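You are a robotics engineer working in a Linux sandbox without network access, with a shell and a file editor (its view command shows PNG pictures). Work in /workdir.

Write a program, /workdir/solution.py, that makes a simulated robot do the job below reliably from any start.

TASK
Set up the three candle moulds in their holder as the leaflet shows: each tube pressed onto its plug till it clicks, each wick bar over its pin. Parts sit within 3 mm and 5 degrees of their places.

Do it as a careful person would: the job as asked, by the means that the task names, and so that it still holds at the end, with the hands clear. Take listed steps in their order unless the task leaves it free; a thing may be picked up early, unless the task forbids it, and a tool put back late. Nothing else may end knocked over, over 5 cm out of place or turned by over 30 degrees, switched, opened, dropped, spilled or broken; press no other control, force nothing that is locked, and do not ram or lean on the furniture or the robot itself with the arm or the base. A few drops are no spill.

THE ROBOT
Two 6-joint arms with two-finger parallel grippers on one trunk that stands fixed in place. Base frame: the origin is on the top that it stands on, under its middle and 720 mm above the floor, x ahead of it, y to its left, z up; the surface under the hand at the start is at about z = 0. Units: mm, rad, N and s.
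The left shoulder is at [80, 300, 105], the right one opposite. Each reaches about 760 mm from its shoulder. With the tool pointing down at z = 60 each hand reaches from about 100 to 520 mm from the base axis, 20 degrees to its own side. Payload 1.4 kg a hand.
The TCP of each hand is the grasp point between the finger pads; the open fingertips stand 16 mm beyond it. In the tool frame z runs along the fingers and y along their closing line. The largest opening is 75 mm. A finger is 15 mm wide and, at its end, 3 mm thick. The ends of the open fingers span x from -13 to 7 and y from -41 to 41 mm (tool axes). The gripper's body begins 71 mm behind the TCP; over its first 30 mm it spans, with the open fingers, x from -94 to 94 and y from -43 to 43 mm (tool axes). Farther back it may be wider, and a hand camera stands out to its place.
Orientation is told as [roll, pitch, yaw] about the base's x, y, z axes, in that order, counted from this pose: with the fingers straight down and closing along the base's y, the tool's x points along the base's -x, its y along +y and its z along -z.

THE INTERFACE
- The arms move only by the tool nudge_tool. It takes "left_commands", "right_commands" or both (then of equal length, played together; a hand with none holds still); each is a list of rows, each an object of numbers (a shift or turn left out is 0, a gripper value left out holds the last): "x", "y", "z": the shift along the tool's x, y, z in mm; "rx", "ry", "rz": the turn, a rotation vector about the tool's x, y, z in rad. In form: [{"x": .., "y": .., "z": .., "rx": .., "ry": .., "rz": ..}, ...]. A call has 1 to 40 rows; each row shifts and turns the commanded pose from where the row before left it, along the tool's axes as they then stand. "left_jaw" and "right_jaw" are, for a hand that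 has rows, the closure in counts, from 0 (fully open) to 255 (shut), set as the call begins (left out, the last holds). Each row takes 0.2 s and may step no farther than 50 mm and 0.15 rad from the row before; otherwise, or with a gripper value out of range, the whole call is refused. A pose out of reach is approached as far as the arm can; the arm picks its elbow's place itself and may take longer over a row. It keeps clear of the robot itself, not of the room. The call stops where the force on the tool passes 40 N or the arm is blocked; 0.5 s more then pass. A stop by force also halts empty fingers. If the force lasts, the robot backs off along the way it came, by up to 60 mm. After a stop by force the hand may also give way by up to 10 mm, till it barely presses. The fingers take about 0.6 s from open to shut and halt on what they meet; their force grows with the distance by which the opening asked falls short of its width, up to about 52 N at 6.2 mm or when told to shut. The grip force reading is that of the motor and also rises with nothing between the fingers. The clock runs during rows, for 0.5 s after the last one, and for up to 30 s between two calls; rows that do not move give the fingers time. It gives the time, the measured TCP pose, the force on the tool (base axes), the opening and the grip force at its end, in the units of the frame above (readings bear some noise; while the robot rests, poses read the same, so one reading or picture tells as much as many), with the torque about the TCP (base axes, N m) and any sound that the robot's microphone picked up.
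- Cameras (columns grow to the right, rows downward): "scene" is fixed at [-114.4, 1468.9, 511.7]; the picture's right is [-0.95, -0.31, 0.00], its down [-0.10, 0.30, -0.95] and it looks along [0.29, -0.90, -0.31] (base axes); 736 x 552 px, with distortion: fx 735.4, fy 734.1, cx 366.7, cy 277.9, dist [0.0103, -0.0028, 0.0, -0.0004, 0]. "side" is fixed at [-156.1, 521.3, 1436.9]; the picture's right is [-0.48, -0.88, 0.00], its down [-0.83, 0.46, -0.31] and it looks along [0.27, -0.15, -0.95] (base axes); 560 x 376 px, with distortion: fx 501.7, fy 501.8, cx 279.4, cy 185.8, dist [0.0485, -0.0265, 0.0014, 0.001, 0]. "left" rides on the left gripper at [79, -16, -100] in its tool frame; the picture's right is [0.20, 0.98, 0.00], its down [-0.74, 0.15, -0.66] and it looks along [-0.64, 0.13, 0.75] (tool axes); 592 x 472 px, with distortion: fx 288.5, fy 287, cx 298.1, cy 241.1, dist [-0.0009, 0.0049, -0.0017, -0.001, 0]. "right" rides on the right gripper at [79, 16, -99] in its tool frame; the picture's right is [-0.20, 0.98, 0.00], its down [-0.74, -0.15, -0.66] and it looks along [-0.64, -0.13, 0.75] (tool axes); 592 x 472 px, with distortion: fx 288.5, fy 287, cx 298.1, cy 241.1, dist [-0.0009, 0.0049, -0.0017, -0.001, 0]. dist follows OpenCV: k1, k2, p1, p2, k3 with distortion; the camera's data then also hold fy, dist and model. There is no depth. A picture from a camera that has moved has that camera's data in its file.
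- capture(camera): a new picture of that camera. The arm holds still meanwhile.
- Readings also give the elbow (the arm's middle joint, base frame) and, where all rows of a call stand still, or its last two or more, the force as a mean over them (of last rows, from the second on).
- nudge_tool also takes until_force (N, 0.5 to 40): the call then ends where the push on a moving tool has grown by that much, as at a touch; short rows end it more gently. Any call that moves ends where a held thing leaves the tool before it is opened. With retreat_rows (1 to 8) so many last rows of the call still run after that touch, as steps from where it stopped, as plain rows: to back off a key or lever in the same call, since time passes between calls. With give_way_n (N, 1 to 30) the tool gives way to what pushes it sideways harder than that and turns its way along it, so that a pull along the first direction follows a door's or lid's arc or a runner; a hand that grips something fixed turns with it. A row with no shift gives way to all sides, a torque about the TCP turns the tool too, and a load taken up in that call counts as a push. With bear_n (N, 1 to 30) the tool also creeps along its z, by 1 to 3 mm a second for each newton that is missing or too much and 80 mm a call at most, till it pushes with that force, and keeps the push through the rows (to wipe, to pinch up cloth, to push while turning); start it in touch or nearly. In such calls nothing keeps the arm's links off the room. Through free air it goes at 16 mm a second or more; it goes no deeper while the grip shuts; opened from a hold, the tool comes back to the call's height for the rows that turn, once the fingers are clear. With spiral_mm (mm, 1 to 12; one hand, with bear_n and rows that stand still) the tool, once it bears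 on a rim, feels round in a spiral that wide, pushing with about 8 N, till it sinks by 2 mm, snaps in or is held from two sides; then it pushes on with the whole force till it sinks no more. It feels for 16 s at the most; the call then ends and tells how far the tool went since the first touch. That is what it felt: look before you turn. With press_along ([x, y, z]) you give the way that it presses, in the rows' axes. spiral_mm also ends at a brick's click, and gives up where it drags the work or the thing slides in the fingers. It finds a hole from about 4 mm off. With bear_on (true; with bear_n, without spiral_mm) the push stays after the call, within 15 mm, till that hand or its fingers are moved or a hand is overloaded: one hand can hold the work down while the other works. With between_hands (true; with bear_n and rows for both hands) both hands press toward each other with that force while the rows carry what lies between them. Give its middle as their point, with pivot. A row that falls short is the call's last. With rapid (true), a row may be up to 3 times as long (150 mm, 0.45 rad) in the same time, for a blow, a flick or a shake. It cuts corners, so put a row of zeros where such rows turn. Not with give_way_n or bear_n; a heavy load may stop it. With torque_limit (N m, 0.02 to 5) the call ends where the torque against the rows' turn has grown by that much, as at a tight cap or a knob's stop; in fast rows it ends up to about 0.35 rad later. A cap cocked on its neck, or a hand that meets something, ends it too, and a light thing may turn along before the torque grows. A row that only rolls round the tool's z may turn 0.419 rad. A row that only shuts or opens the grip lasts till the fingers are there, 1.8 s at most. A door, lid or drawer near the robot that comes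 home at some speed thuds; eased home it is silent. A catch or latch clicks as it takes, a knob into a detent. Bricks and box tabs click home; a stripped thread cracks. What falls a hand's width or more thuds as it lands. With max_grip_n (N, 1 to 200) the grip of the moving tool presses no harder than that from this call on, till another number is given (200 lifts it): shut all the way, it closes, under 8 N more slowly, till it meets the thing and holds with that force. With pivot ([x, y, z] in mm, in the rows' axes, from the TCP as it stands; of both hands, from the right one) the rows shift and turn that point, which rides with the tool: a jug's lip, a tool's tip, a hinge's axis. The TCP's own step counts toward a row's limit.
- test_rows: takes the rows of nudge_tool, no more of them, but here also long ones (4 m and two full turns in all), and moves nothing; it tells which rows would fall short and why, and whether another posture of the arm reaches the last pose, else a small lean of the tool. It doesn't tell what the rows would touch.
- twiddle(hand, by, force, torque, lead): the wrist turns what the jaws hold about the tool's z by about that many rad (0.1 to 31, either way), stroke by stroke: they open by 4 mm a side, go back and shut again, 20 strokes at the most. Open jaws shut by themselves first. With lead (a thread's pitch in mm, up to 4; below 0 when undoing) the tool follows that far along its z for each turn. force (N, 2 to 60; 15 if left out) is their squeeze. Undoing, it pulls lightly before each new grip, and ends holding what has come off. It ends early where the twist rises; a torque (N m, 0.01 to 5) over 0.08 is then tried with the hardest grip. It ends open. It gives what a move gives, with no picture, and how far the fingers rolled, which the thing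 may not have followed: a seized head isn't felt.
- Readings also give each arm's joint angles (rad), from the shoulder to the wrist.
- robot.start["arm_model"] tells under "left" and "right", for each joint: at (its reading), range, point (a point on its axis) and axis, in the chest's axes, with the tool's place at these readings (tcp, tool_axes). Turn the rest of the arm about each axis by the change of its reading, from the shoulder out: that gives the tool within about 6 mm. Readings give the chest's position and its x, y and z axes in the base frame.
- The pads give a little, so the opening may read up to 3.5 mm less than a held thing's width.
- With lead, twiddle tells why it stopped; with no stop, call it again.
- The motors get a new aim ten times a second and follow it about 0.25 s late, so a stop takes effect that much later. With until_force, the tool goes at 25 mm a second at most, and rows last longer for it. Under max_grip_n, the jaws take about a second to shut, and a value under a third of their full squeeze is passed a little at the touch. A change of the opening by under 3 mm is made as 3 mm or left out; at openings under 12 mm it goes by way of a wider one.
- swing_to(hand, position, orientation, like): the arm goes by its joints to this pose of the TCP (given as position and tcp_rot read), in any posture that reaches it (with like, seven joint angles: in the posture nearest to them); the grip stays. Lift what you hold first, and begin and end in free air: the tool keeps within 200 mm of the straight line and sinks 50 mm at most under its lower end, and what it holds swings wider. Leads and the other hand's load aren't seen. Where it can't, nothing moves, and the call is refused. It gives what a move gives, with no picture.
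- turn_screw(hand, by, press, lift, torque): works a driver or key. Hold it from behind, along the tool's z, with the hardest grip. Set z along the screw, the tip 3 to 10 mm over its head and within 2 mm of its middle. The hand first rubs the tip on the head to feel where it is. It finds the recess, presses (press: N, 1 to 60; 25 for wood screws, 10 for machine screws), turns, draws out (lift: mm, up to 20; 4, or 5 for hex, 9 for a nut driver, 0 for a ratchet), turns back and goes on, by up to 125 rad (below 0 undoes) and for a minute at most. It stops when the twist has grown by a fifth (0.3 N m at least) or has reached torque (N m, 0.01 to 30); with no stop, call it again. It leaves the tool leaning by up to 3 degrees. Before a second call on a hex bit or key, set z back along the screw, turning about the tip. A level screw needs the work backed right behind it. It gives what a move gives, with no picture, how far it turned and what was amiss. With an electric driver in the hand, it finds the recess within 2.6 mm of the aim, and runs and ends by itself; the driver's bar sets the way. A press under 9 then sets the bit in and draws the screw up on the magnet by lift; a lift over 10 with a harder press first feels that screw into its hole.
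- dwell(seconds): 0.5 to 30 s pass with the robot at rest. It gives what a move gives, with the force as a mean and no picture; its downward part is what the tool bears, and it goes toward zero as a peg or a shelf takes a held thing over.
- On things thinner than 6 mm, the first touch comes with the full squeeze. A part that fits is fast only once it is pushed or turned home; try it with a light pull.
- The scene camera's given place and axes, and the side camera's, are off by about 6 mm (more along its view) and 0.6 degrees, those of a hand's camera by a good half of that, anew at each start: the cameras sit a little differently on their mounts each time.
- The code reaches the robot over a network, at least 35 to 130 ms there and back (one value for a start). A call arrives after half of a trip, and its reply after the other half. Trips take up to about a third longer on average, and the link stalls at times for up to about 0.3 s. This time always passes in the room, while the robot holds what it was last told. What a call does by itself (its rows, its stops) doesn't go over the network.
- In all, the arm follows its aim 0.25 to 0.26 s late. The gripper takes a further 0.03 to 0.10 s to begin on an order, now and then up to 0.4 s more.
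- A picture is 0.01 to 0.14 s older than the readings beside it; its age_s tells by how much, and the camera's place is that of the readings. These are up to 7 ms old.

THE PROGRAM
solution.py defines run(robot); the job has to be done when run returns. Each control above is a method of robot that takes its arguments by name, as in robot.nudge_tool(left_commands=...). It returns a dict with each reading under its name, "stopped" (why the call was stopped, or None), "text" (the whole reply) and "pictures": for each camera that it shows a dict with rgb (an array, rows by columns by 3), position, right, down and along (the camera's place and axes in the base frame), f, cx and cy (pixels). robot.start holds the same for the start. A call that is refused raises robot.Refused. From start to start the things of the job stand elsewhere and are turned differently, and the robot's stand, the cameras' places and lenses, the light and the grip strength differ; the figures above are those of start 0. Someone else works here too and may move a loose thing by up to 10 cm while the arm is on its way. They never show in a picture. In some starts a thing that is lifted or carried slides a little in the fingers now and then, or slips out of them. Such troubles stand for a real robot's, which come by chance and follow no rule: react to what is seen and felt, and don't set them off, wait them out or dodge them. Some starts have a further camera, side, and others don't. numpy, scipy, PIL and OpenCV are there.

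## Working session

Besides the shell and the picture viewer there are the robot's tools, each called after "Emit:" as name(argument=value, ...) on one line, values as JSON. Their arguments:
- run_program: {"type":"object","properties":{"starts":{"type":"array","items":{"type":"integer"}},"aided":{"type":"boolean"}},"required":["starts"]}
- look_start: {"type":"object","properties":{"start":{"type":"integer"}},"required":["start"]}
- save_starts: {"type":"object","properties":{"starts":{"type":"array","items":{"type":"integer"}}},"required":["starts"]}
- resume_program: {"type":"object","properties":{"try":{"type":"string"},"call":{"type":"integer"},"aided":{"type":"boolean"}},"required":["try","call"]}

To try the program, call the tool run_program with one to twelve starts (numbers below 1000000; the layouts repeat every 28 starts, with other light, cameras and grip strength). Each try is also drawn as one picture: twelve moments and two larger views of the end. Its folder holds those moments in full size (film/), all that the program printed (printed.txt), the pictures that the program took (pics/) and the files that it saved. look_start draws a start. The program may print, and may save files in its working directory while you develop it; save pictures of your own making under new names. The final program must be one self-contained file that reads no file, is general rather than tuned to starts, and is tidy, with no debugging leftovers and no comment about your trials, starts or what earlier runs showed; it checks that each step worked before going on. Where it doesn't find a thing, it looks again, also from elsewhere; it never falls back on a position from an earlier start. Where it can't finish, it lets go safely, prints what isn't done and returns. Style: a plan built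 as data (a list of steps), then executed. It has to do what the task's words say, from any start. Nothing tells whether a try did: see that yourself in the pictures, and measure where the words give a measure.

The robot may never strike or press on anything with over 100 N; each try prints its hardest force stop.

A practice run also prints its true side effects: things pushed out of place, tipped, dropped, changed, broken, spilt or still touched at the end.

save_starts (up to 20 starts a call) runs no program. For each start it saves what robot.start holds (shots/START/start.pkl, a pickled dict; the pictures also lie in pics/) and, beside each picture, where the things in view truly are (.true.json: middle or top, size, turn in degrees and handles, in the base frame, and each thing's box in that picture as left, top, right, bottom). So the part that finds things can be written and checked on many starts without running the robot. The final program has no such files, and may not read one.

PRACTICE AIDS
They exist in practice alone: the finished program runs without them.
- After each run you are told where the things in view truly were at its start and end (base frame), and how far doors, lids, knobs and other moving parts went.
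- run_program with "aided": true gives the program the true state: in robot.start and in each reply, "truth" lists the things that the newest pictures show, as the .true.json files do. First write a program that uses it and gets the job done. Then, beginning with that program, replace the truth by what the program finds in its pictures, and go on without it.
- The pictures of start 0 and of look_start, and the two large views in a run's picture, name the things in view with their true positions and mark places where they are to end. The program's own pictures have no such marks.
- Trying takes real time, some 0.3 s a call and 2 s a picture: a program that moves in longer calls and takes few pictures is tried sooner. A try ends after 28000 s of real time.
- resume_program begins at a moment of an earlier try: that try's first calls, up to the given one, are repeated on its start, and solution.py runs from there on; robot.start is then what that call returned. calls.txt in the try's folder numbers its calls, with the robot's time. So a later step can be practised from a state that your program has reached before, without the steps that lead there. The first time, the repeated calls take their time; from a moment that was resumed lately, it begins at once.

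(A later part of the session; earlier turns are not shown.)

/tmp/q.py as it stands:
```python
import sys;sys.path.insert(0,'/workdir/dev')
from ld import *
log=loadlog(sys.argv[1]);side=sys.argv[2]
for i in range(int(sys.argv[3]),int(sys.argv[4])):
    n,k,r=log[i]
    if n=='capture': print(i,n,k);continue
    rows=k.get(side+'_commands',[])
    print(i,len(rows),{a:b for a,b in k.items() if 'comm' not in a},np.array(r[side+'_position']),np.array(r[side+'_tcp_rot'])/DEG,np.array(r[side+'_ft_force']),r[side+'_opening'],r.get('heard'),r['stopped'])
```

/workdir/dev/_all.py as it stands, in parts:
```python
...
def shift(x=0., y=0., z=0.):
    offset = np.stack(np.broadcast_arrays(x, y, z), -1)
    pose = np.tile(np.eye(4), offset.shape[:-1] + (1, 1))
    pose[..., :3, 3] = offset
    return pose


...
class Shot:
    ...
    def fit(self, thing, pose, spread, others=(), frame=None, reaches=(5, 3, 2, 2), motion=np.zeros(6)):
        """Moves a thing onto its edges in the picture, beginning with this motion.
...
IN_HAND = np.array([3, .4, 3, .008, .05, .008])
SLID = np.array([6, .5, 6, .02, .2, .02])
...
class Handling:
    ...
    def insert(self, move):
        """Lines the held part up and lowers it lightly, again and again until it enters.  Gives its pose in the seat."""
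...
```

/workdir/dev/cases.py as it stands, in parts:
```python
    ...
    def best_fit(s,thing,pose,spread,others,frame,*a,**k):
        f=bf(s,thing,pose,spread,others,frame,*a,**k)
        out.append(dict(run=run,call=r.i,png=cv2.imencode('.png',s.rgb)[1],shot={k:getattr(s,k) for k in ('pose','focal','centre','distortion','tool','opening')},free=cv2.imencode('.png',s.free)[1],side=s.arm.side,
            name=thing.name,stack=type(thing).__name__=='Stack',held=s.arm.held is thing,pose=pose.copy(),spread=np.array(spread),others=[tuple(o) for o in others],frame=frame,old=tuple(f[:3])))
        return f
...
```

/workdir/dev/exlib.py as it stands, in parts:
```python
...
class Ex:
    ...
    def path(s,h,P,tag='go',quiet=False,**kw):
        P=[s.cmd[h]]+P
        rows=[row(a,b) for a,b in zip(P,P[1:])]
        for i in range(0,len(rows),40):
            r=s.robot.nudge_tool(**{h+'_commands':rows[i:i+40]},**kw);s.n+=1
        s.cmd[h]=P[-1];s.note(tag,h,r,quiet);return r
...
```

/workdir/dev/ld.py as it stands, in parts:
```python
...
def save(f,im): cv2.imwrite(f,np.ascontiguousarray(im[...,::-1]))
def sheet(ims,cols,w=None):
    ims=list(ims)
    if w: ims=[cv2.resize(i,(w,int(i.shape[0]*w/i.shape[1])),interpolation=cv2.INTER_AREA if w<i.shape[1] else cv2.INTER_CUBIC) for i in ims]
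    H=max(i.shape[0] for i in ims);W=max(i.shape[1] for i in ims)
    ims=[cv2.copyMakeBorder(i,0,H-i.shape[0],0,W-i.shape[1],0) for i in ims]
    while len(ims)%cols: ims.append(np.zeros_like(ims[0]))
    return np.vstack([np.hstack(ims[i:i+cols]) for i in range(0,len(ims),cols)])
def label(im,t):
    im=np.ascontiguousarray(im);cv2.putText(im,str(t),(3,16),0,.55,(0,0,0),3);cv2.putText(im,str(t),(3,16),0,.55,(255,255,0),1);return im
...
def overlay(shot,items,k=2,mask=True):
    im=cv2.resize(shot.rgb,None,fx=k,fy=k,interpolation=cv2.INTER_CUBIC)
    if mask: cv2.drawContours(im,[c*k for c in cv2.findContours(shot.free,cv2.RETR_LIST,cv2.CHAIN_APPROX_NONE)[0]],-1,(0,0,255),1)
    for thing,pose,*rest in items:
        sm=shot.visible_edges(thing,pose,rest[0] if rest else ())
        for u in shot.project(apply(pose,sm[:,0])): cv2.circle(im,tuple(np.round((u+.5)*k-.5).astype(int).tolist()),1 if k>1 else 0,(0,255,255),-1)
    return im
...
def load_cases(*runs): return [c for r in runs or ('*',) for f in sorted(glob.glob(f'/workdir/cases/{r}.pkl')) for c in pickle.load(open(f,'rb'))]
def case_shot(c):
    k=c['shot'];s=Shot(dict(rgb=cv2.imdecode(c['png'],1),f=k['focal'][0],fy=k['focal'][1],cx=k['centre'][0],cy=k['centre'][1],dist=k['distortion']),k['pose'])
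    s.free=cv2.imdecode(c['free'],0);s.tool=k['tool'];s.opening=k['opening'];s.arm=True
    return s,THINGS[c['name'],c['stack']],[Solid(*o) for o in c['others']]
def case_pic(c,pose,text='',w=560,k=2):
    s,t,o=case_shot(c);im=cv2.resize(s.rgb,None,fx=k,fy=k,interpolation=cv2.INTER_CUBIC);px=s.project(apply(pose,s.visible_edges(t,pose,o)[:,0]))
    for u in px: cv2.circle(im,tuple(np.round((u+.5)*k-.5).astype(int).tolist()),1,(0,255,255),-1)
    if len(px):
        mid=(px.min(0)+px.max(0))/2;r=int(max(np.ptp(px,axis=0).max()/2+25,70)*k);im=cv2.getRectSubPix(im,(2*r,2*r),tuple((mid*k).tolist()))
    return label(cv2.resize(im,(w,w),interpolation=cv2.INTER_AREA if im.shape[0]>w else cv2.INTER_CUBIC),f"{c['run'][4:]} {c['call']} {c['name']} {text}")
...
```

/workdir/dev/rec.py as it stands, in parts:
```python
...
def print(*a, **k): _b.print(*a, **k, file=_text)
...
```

```bash
cd /workdir && export OMP_NUM_THREADS=1; cat dev/rp.py; python3 /tmp/q.py 019_start25 left 318 330
```

```text
"""Replays a run through the very solution.py that made it, and keeps every fit."""
import sys,glob,pickle,types,io,contextlib,numpy as np,cv2
sys.path.insert(0,'/workdir/dev')
from ld import Replay,End,save,sheet,label
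def replay(run,stop=10**9):
    d=sorted(glob.glob(f'/workdir/runs/{run}*'))[0];m=types.ModuleType('old');exec(open(d+'/solution.py').read(),m.__dict__)
    r=Replay(run,stop);fits=[];box={}
    class R(m.Recorder): pass
    rec=R(r);fit0=m.Shot.fit;init0=m.Survey.__init__
    def fit(self,thing,pose,*a,**k):
        f=fit0(self,thing,pose,*a,**k);fits.append((r.i,self,thing,pose,a,k,f));return f
    def init(self,scene): init0(self,scene);box['sv']=self
    m.Shot.fit=fit;m.Survey.__init__=init
    with contextlib.redirect_stdout(io.StringIO()):
        try: m.body(rec)
        except End: pass
        except Exception as e: box['error']=e
    m.Shot.fit=fit0
    return m,box['sv'],fits
def draw(m,shot,items,k=2,crop=None):
    im=cv2.resize(shot.rgb,None,fx=k,fy=k,interpolation=cv2.INTER_CUBIC)
    for thing,pose,others in items:
        sm=shot.visible_edges(thing,pose,others)
        for u in shot.project(m.apply(pose,sm[:,0])): cv2.circle(im,tuple(np.round((u+.5)*k-.5).astype(int).tolist()),1,(0,255,255),-1)
    return im if crop is None else im[crop[1]*k:crop[3]*k,crop[0]*k:crop[2]*k]
318 0 {'seconds': 2} [479.7 209.  171.1] [ -6.88 -48.13  20.23] [-2.4  1.4  0. ] 34.6 None None
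319 capture {'camera': 'left'}
320 14 {} [478.  207.6 296.9] [ -7.1  -46.93  19.6 ] [-3.1  1.3 -4.2] 34.6 None None
321 27 {} [ 386.9 -209.6  149.9] [  4.53 -57.12 -93.51] [ 1.  -1.4  0.2] 34.6 None None
322 capture {'camera': 'left'}
323 6 {} [ 384.5 -216.2  139.2] [  6.19 -60.22 -97.12] [ 2.4 -1.9  8. ] 34.6 None None
324 5 {} [ 385.2 -216.2  139.4] [  6.93 -59.87 -97.46] [-1.9  1.1  2.8] 34.6 None None
325 5 {} [ 385.6 -216.2  139.4] [  7.1  -59.42 -97.29] [-5.8  5.9  0.9] 34.6 None None
326 5 {} [ 386.  -215.9  139.3] [  7.39 -59.64 -97.46] [ 2.  -2.9  6.7] 34.6 None None
327 10 {} [ 386.  -216.7  138.8] [  8.59 -60.39 -98.89] [-0.8  0.5  7.3] 34.6 None None
328 5 {'left_jaw': 56} [ 384.4 -217.3  141.3] [  8.42 -60.73 -99.12] [-0.8  0.1 -0.4] 58.7 None None
329 23 {} [ 366.9 -162.   284.5] [-63.88 -10.54  13.98] [ 2.8 -2.2 -0.1] 58.7 None None
```

```bash
cd /workdir && export OMP_NUM_THREADS=1; cat dev/cases.py; cat dev/f2.py; ls cases | head -50
```

```text
"""cases.py RUN...  replays runs and stores every see/see_held case in cases/RUN.pkl"""
import sys,glob,pickle,types,io,contextlib,numpy as np,cv2,os
from ld import Replay,End
from multiprocessing import Pool
def one(run):
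    d=sorted(glob.glob(f'/workdir/runs/{run}*'))[0];m=types.ModuleType('old');exec(open(d+'/solution.py').read(),m.__dict__)
    r=Replay(run);rec=m.Recorder(r);out=[];bf=m.Shot.best_fit
    def best_fit(s,thing,pose,spread,others,frame,*a,**k):
        f=bf(s,thing,pose,spread,others,frame,*a,**k)
        out.append(dict(run=run,call=r.i,png=cv2.imencode('.png',s.rgb)[1],shot={k:getattr(s,k) for k in ('pose','focal','centre','distortion','tool','opening')},free=cv2.imencode('.png',s.free)[1],side=s.arm.side,
            name=thing.name,stack=type(thing).__name__=='Stack',held=s.arm.held is thing,pose=pose.copy(),spread=np.array(spread),others=[tuple(o) for o in others],frame=frame,old=tuple(f[:3])))
        return f
    m.Shot.best_fit=best_fit
    with contextlib.redirect_stdout(io.StringIO()):
        try: m.body(rec)
        except End: pass
    pickle.dump(out,open(f'/workdir/cases/{run}.pkl','wb'));return run,len(out),r.i,len(r.log)
if __name__=='__main__':
    os.makedirs('/workdir/cases',exist_ok=True)
    with Pool(2) as p:
        for x in p.imap(one,sys.argv[1:]): print(x,flush=True)
from ld import *
from multiprocessing import Pool
def one(c):
    s,t,o=case_shot(c);t0=time.process_time()
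    f=s.best_fit(t,c['pose'],c['spread'],o,c['frame']);dt=time.process_time()-t0
    l=s.fit(t,c['pose'],c['spread'],o,c['frame'])
    g=s.fit(t,c['old'][0],c['spread'],o,c['frame'],(2,2))
    sm=s.visible_edges(t,f.pose,o)
    d=lambda a,b: length(apply(a,sm[:,0])-apply(b,sm[:,0])).mean() if len(sm) else -1
    return dict(f=f,l=l,g=g,dt=dt,dold=d(f.pose,c['old'][0]),dstart=d(f.pose,c['pose']),dloc=d(f.pose,l.pose))
if __name__=='__main__':
    cs=load_cases(*sys.argv[1:])
    with Pool(2) as p: rs=p.map(one,cs,8)
    pickle.dump(rs,open('/tmp/f2.pkl','wb'))
    print(len(cs),'time',sum(r['dt'] for r in rs))
    for i,(c,r) in enumerate(zip(cs,rs)):
        if r['dold']>1.5 or r['f'].support<.58: print(i,c['run'][4:],c['call'],c['name'],'H' if c['held'] else 'S' if c['stack'] else '-','new %.2f m %.1f  loc %.2f m %.1f  old %.2f (%.2f m %.1f) dold %.1f dstart %.1f'%(r['f'].support,r['f'].merit,r['l'].support,r['l'].merit,c['old'][1],r['g'].support,r['g'].merit,r['dold'],r['dstart']))
    import collections
    g=collections.defaultdict(list)
    for c,r in zip(cs,rs): g[c['name'].split()[-1],c['held'],c['stack']].append(r['f'].support)
    for k,v in sorted(g.items()): print(k,len(v),np.percentile(v,[0,5,25,50,75,100]))
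016_start10.pkl
016_start3.pkl
016_start36.pkl
016_start6.pkl
016_start7.pkl
```

```bash
cd /workdir && export OMP_NUM_THREADS=1; python3 - <<'E'
import re
s=open('dev/cases.py').read()
s=s.replace("def best_fit(s,thing,pose,spread,others,frame,*a,**k):\n        f=bf(s,thing,pose,spread,others,frame,*a,**k)\n","def best_fit(s,thing,pose,spread,others,frame=None,*a,**k):\n        f=bf(s,thing,pose,spread,others,frame,*a,**k)\n        if frame is None: return f\n")
s=s.replace("for x in p.imap(one,sys.argv[1:])","for x in p.imap_unordered(one,sys.argv[1:])")
open('dev/cases.py','w').write(s)
E
timeout 570 python3 dev/cases.py 019_start25 019_start17 018_start12 018_start22 019_start1 019_start13
```

```text
('019_start25', 74, 371, 372)
('019_start17', 96, 400, 401)
('018_start12', 102, 445, 446)
('018_start22', 111, 445, 446)
('019_start1', 102, 477, 478)
('019_start13', 100, 434, 435)
```

```bash
cd /workdir && export OMP_NUM_THREADS=1; cat > /tmp/t.py <<'E'
import sys;sys.path.insert(0,'/workdir/dev')
from ld import *
cs=[c for c in load_cases('019_start25') if c['held'] and c['call'] in (307,309,311,317,319,322)]
ims=[]
for c in cs:
    s,t,o=case_shot(c)
    f=s.best_fit(t,c['pose'],SLID,o,c['frame'])
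    sweep=[round(s.fit(t,shift(z=dz)@c['pose'],IN_HAND,o,c['frame'],(3,2,2)).support,2) for dz in range(10,-41,-5)]
    print(c['call'],c['spread'][0],'old',round(c['old'][1],2),'slid',round(f.support,2),round(f.merit,1),(f.pose-c['pose'])[:3,3],sweep)
    if c['call'] in (307,309,311): ims+=[case_pic(c,c['old'][0],'as fitted',w=520),case_pic(c,f.pose,'wide prior',w=520)]
save('pics/a.png',sheet(ims[::2]+ims[1::2],3))
E
python3 /tmp/t.py
```

```text
307 3.0 old 0.54 slid 0.69 2.4 [  1.24   1.3  -20.33] [np.float64(0.46), np.float64(0.51), np.float64(0.54), np.float64(0.55), np.float64(0.54), np.float64(0.64), np.float64(0.88), np.float64(0.82), np.float64(0.83), np.float64(0.65), np.float64(0.56)]
309 3.0 old 0.59 slid 0.76 4.6 [  0.71   0.19 -22.61] [np.float64(0.54), np.float64(0.51), np.float64(0.58), np.float64(0.55), np.float64(0.58), np.float64(0.62), np.float64(0.64), np.float64(0.78), np.float64(0.6), np.float64(0.54), np.float64(0.5)]
311 3.0 old 0.67 slid 0.67 4.2 [-1.48 -0.37 -6.58] [np.float64(0.65), np.float64(0.54), np.float64(0.56), np.float64(0.56), np.float64(0.67), np.float64(0.66), np.float64(0.7), np.float64(0.98), np.float64(0.7), np.float64(0.63), np.float64(0.54)]
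317 3.0 old 0.73 slid 0.84 5.9 [-7.55 -1.99 -1.54] [np.float64(0.36), np.float64(0.4), np.float64(0.43), np.float64(0.45), np.float64(0.53), np.float64(0.5), np.float64(0.49), np.float64(0.4), np.float64(0.36), np.float64(0.32), np.float64(0.42)]
319 3.0 old 0.74 slid 0.72 5.0 [0.09 0.03 0.1 ] [np.float64(0.62), np.float64(0.6), np.float64(0.71), np.float64(0.78), np.float64(0.84), np.float64(0.83), np.float64(0.92), np.float64(0.85), np.float64(0.86), np.float64(0.86), np.float64(0.84)]
322 3.0 old 0.75 slid 0.81 5.9 [ 0.03 -0.42 -6.5 ] [np.float64(0.59), np.float64(0.69), np.float64(0.76), np.float64(0.78), np.float64(0.86), np.float64(0.89), np.float64(0.82), np.float64(1.0), np.float64(0.86), np.float64(0.87), np.float64(0.84)]
```

View /workdir/pics/a.png

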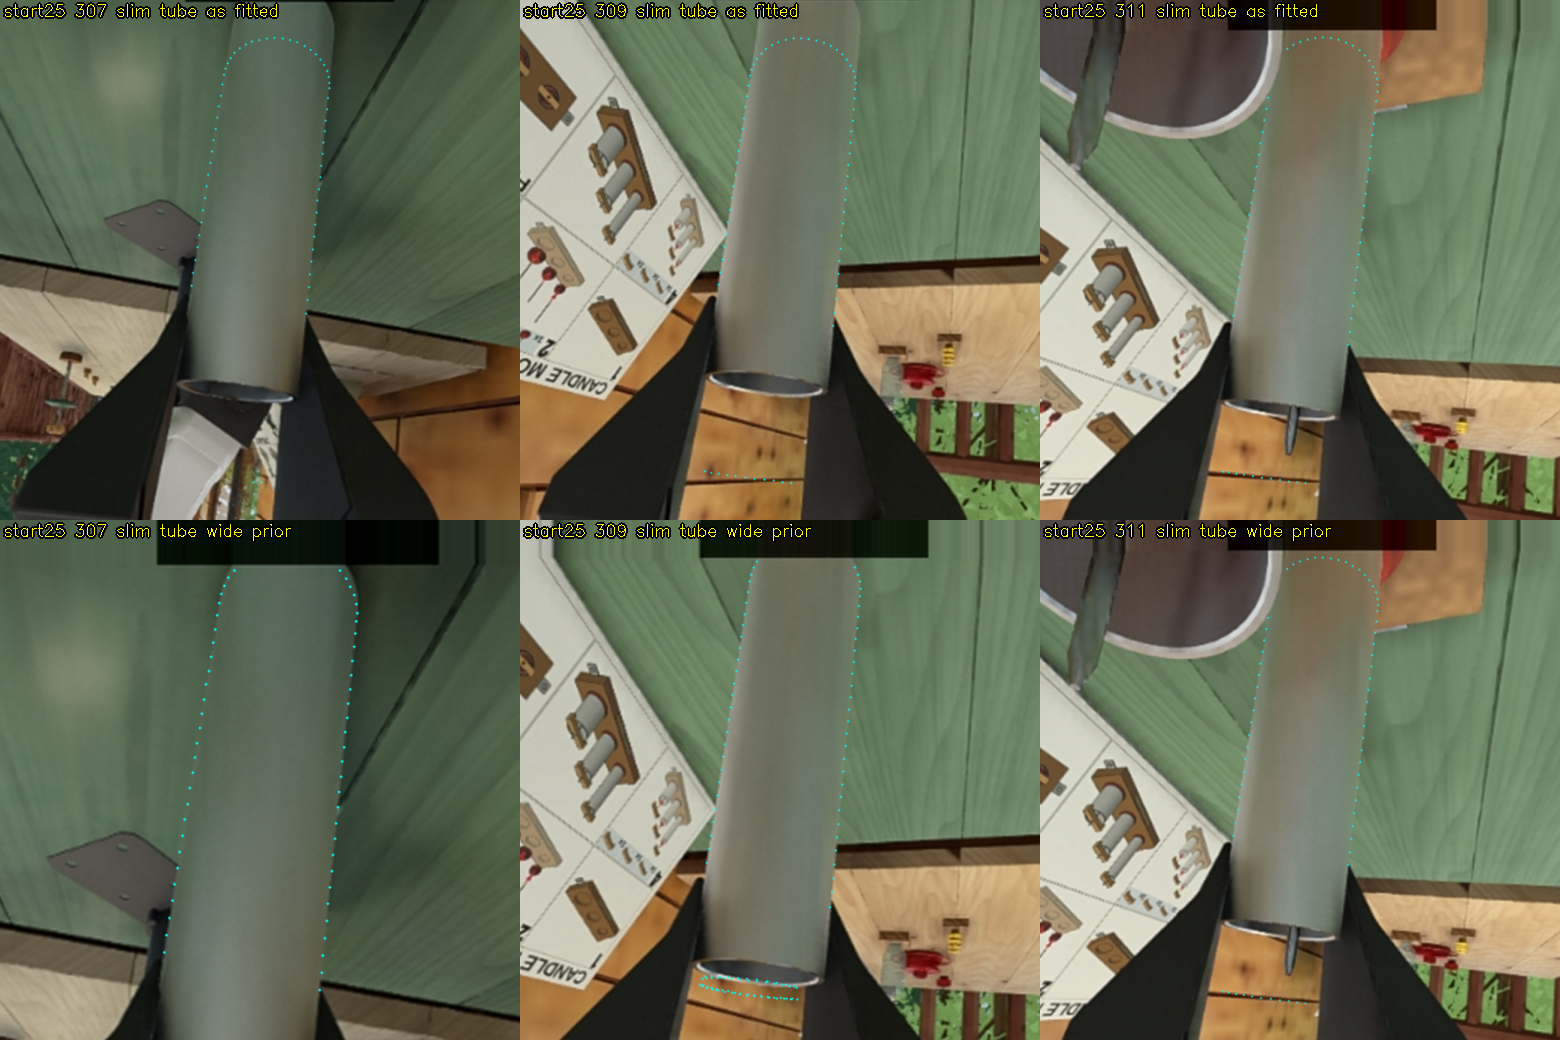

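```bash
cd /workdir && export OMP_NUM_THREADS=1; cat > dev/f5.py <<'E'
from ld import *
from multiprocessing import Pool
def one(c):
    s,t,o=case_shot(c);t0=time.process_time()
    f=s.best_fit(t,c['pose'],IN_HAND,o,c['frame']);alt=[]
    if f.support<.85:
        for d in range(5,41,5):
            g=s.fit(t,shift(z=-d)@c['pose'],IN_HAND,o,c['frame'],(5,3,2));alt.append((g.merit,g.support,(g.pose-c['pose'])[2,3]))
        g=s.best_fit(t,c['pose'],SLID,o,c['frame']);w=(g.merit,g.support,(g.pose-c['pose'])[2,3])
        return (f.merit,f.support,(f.pose-c['pose'])[2,3]),max(alt),w,time.process_time()-t0
if __name__=='__main__':
    cs=[c for c in load_cases(*sys.argv[1:]) if c['held'] and c['spread'][0]<4]
    with Pool(2) as p: rs=p.map(one,cs,4)
    print(len(cs),sum(r is not None for r in rs))
    for c,r in zip(cs,rs):
        if r and (r[1][0]>r[0][0]-1 and abs(r[1][2]-r[0][2])>3 or r[0][1]<.7): print(c['run'],c['call'],c['name'],*[np.round(x,2) for x in r])
E
timeout 570 python3 dev/f5.py
```

```text
415 167
016_start3 102 middle plug [5.26 0.74 0.82] [ 5.29  0.9  -3.97] [5.16 0.74 0.91] 0.71
016_start3 228 middle tube [11.15  0.69  2.94] [-2.19  0.36 -0.81] [13.62  0.75  0.33] 0.86
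016_start3 246 middle tube [11.49  0.66  0.83] [-9.73  0.2  -5.27] [12.01  0.67  0.82] 0.86
016_start36 83 stout plug [ 9.65  0.7  -0.14] [-2.03  0.36 -3.27] [10.1   0.71 -0.11] 0.73
016_start36 138 slim plug [4.75 0.83 0.17] [  6.05   0.93 -24.82] [5.33 0.9  2.65] 0.61
016_start36 292 slim tube [11.56  0.66 -0.59] [ 1.39  0.44 -3.89] [11.48  0.66  0.29] 0.83
016_start36 373 middle bar [-2.6   0.25 -0.21] [ -2.12   0.35 -30.86] [  0.06   0.56 -14.13] 0.7
016_start36 375 middle bar [-0.58  0.41 -5.89] [ -0.9    0.39 -41.97] [ 0.87  0.52 14.35] 0.7
016_start36 377 middle bar [-0.1   0.5  -5.67] [  0.7    0.5  -17.02] [-1.28  0.4  13.65] 0.71
016_start6 170 stout tube [10.88  0.69  0.57] [-8.64  0.23 -0.14] [10.53  0.67  0.65] 0.82
016_start6 359 slim tube [10.62  0.67 -0.22] [-7.21  0.23 -5.65] [10.79  0.68 -0.22] 0.8
018_start12 141 slim plug [3.44 0.8  0.13] [  3.19   0.73 -10.02] [3.51 0.81 4.66] 0.58
018_start22 256 slim tube [11.6   0.66  0.38] [-10.81   0.16  -4.8 ] [11.6   0.66  0.38] 0.84
018_start22 258 slim tube [12.37  0.7  -3.77] [12.68  0.7  -4.67] [12.64  0.7  -3.79] 0.86
019_start1 239 middle tube [10.47  0.69 -1.  ] [-7.3   0.23 -1.31] [11.01  0.7  -1.69] 0.81
019_start1 408 middle bar [3.94 0.68 0.23] [ -2.53   0.27 -39.85] [4.22 0.7  0.18] 0.73
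019_start25 307 slim tube [ 2.13  0.54 -0.89] [  4.83   0.82 -23.92] [  2.35   0.69 -20.33] 0.79
019_start25 309 slim tube [ 3.18  0.59 -0.66] [  4.65   0.66 -21.6 ] [  4.58   0.76 -22.61] 0.81
019_start25 311 slim tube [ 3.4   0.67 -6.53] [  8.58   0.98 -25.72] [ 4.23  0.67 -6.58] 0.76
019_start25 317 slim tube [2.43 0.73 8.15] [  3.76   0.86 -24.34] [ 5.91  0.84 -1.54] 0.75
019_start25 319 slim tube [ 5.17  0.74 -1.03] [  7.47   1.   -26.55] [4.95 0.72 0.1 ] 0.74
019_start25 322 slim tube [ 5.74  0.75 -0.91] [  8.2    1.   -25.79] [ 5.88  0.81 -6.5 ] 0.76
```

```bash
cd /workdir && export OMP_NUM_THREADS=1; cat > /tmp/t.py <<'E'
import sys;sys.path.insert(0,'/workdir/dev')
from ld import *
ims=[];ims2=[]
for run,call in (('016_start36',138),('018_start12',141),('016_start3',102)):
    c=[c for c in load_cases(run) if c['held'] and c['call']==call][0]
    s,t,o=case_shot(c)
    f=s.best_fit(t,c['pose'],IN_HAND,o,c['frame'])
    g=max((s.fit(t,shift(z=-d)@c['pose'],IN_HAND,o,c['frame'],(5,3,2)) for d in range(5,41,5)),key=lambda f:f.merit)
    for l,x in ((ims,f),(ims2,g)):
        im=overlay(s,[(t,x.pose,o)],2,False)[:700,250:950];l.append(label(cv2.resize(im,(530,530),interpolation=cv2.INTER_AREA),f'{run} {call} {x.support:.2f} {x.merit:.1f} dz {(x.pose-c["pose"])[2,3]:.0f}'))
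save('pics/a.png',sheet(ims+ims2,3))
E
python3 /tmp/t.py
```

```text
(no output)
```

View /workdir/pics/a.png

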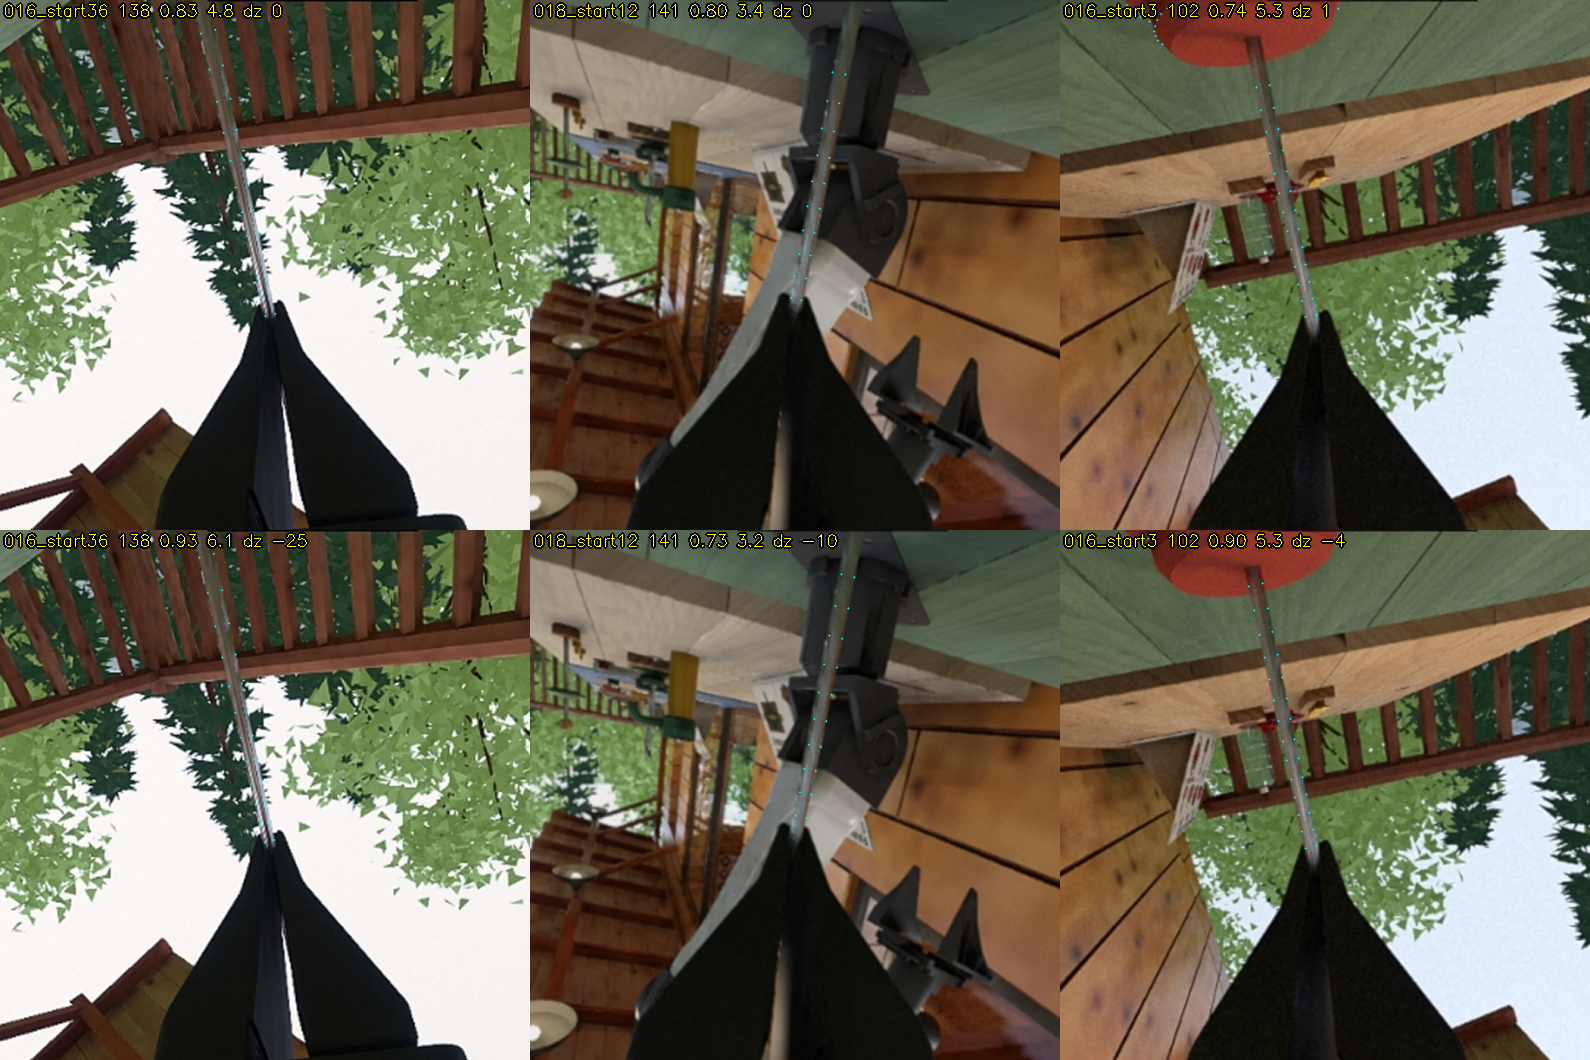

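```bash
cd /workdir && wc -l src/*.py && cat dev/mk.sh && cat dev/x3.py && cat dev/rec.py && ls runs | tail -30
```

```text
   156 src/a_geometry.py
   119 src/b_robot.py
   251 src/c_things.py
   315 src/d_vision.py
   172 src/e_arm.py
   186 src/f_scene.py
   112 src/g_survey.py
   238 src/h_survey.py
   151 src/i_planner.py
   288 src/j_handling.py
    46 src/k_job.py
  2034 total
#!/bin/sh
cd /workdir; cat src/*.py dev/rec.py dev/$1.py > solution.py; python3 -c "import ast;ast.parse(open('solution.py').read())"
body=run
run=recorded(body)
# ---- development only: records every call
import pickle as _pickle, traceback as _tb, time as _time, builtins as _b, io as _io
np.set_printoptions(precision=2, suppress=True, linewidth=180)
_text = _io.StringIO()
def print(*a, **k): _b.print(*a, **k, file=_text)
class Recorder:
    def __init__(s, robot): s.robot, s.start, s.Refused, s.log, s.truth = robot, robot.start, robot.Refused, [('start', {}, robot.start)], robot.start.get('truth')
    def __getattr__(s, name):
        def call(**kw):
            r = getattr(s.robot, name)(**kw); s.log.append((name, kw, r))
            if r.get('truth'): s.truth = r['truth']
            if r.get('stopped'): print('   [call %d stopped: %s]' % (len(s.log) - 1, r['stopped'][:100]))
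            return r
        return call
def recorded(body):
    def run(robot):
        rec = Recorder(robot); t = _time.process_time()
        try: body(rec)
        except Exception: _b.print(_tb.format_exc()[-900:])
        open('dbg.txt', 'w').write(_text.getvalue())
        for line in _text.getvalue().splitlines():
            if 'Trouble' in line: _b.print(line.split()[0], line.split('": ')[-1][:90])
            elif line.startswith(('Not done', 'The three')): _b.print(line[:70])
        _b.print('cpu', round(_time.process_time() - t))
        for e in rec.log:
            for p in e[2].get('pictures', {}).values(): p['rgb'] = cv2.imencode('.png', p['rgb'])[1]
        _pickle.dump(rec.log, open('log.pkl', 'wb'))
    return run
016_start7
017_start10
017_start18
017_start19
017_start24
017_start3
017_start36
018_start1
018_start11
018_start12
018_start13
018_start14
018_start15
018_start16
018_start17
018_start18
018_start20
018_start21
018_start22
019_start1
019_start13
019_start16
019_start17
019_start18
019_start23
019_start24
019_start25
019_start26
019_start27
020_start25
```

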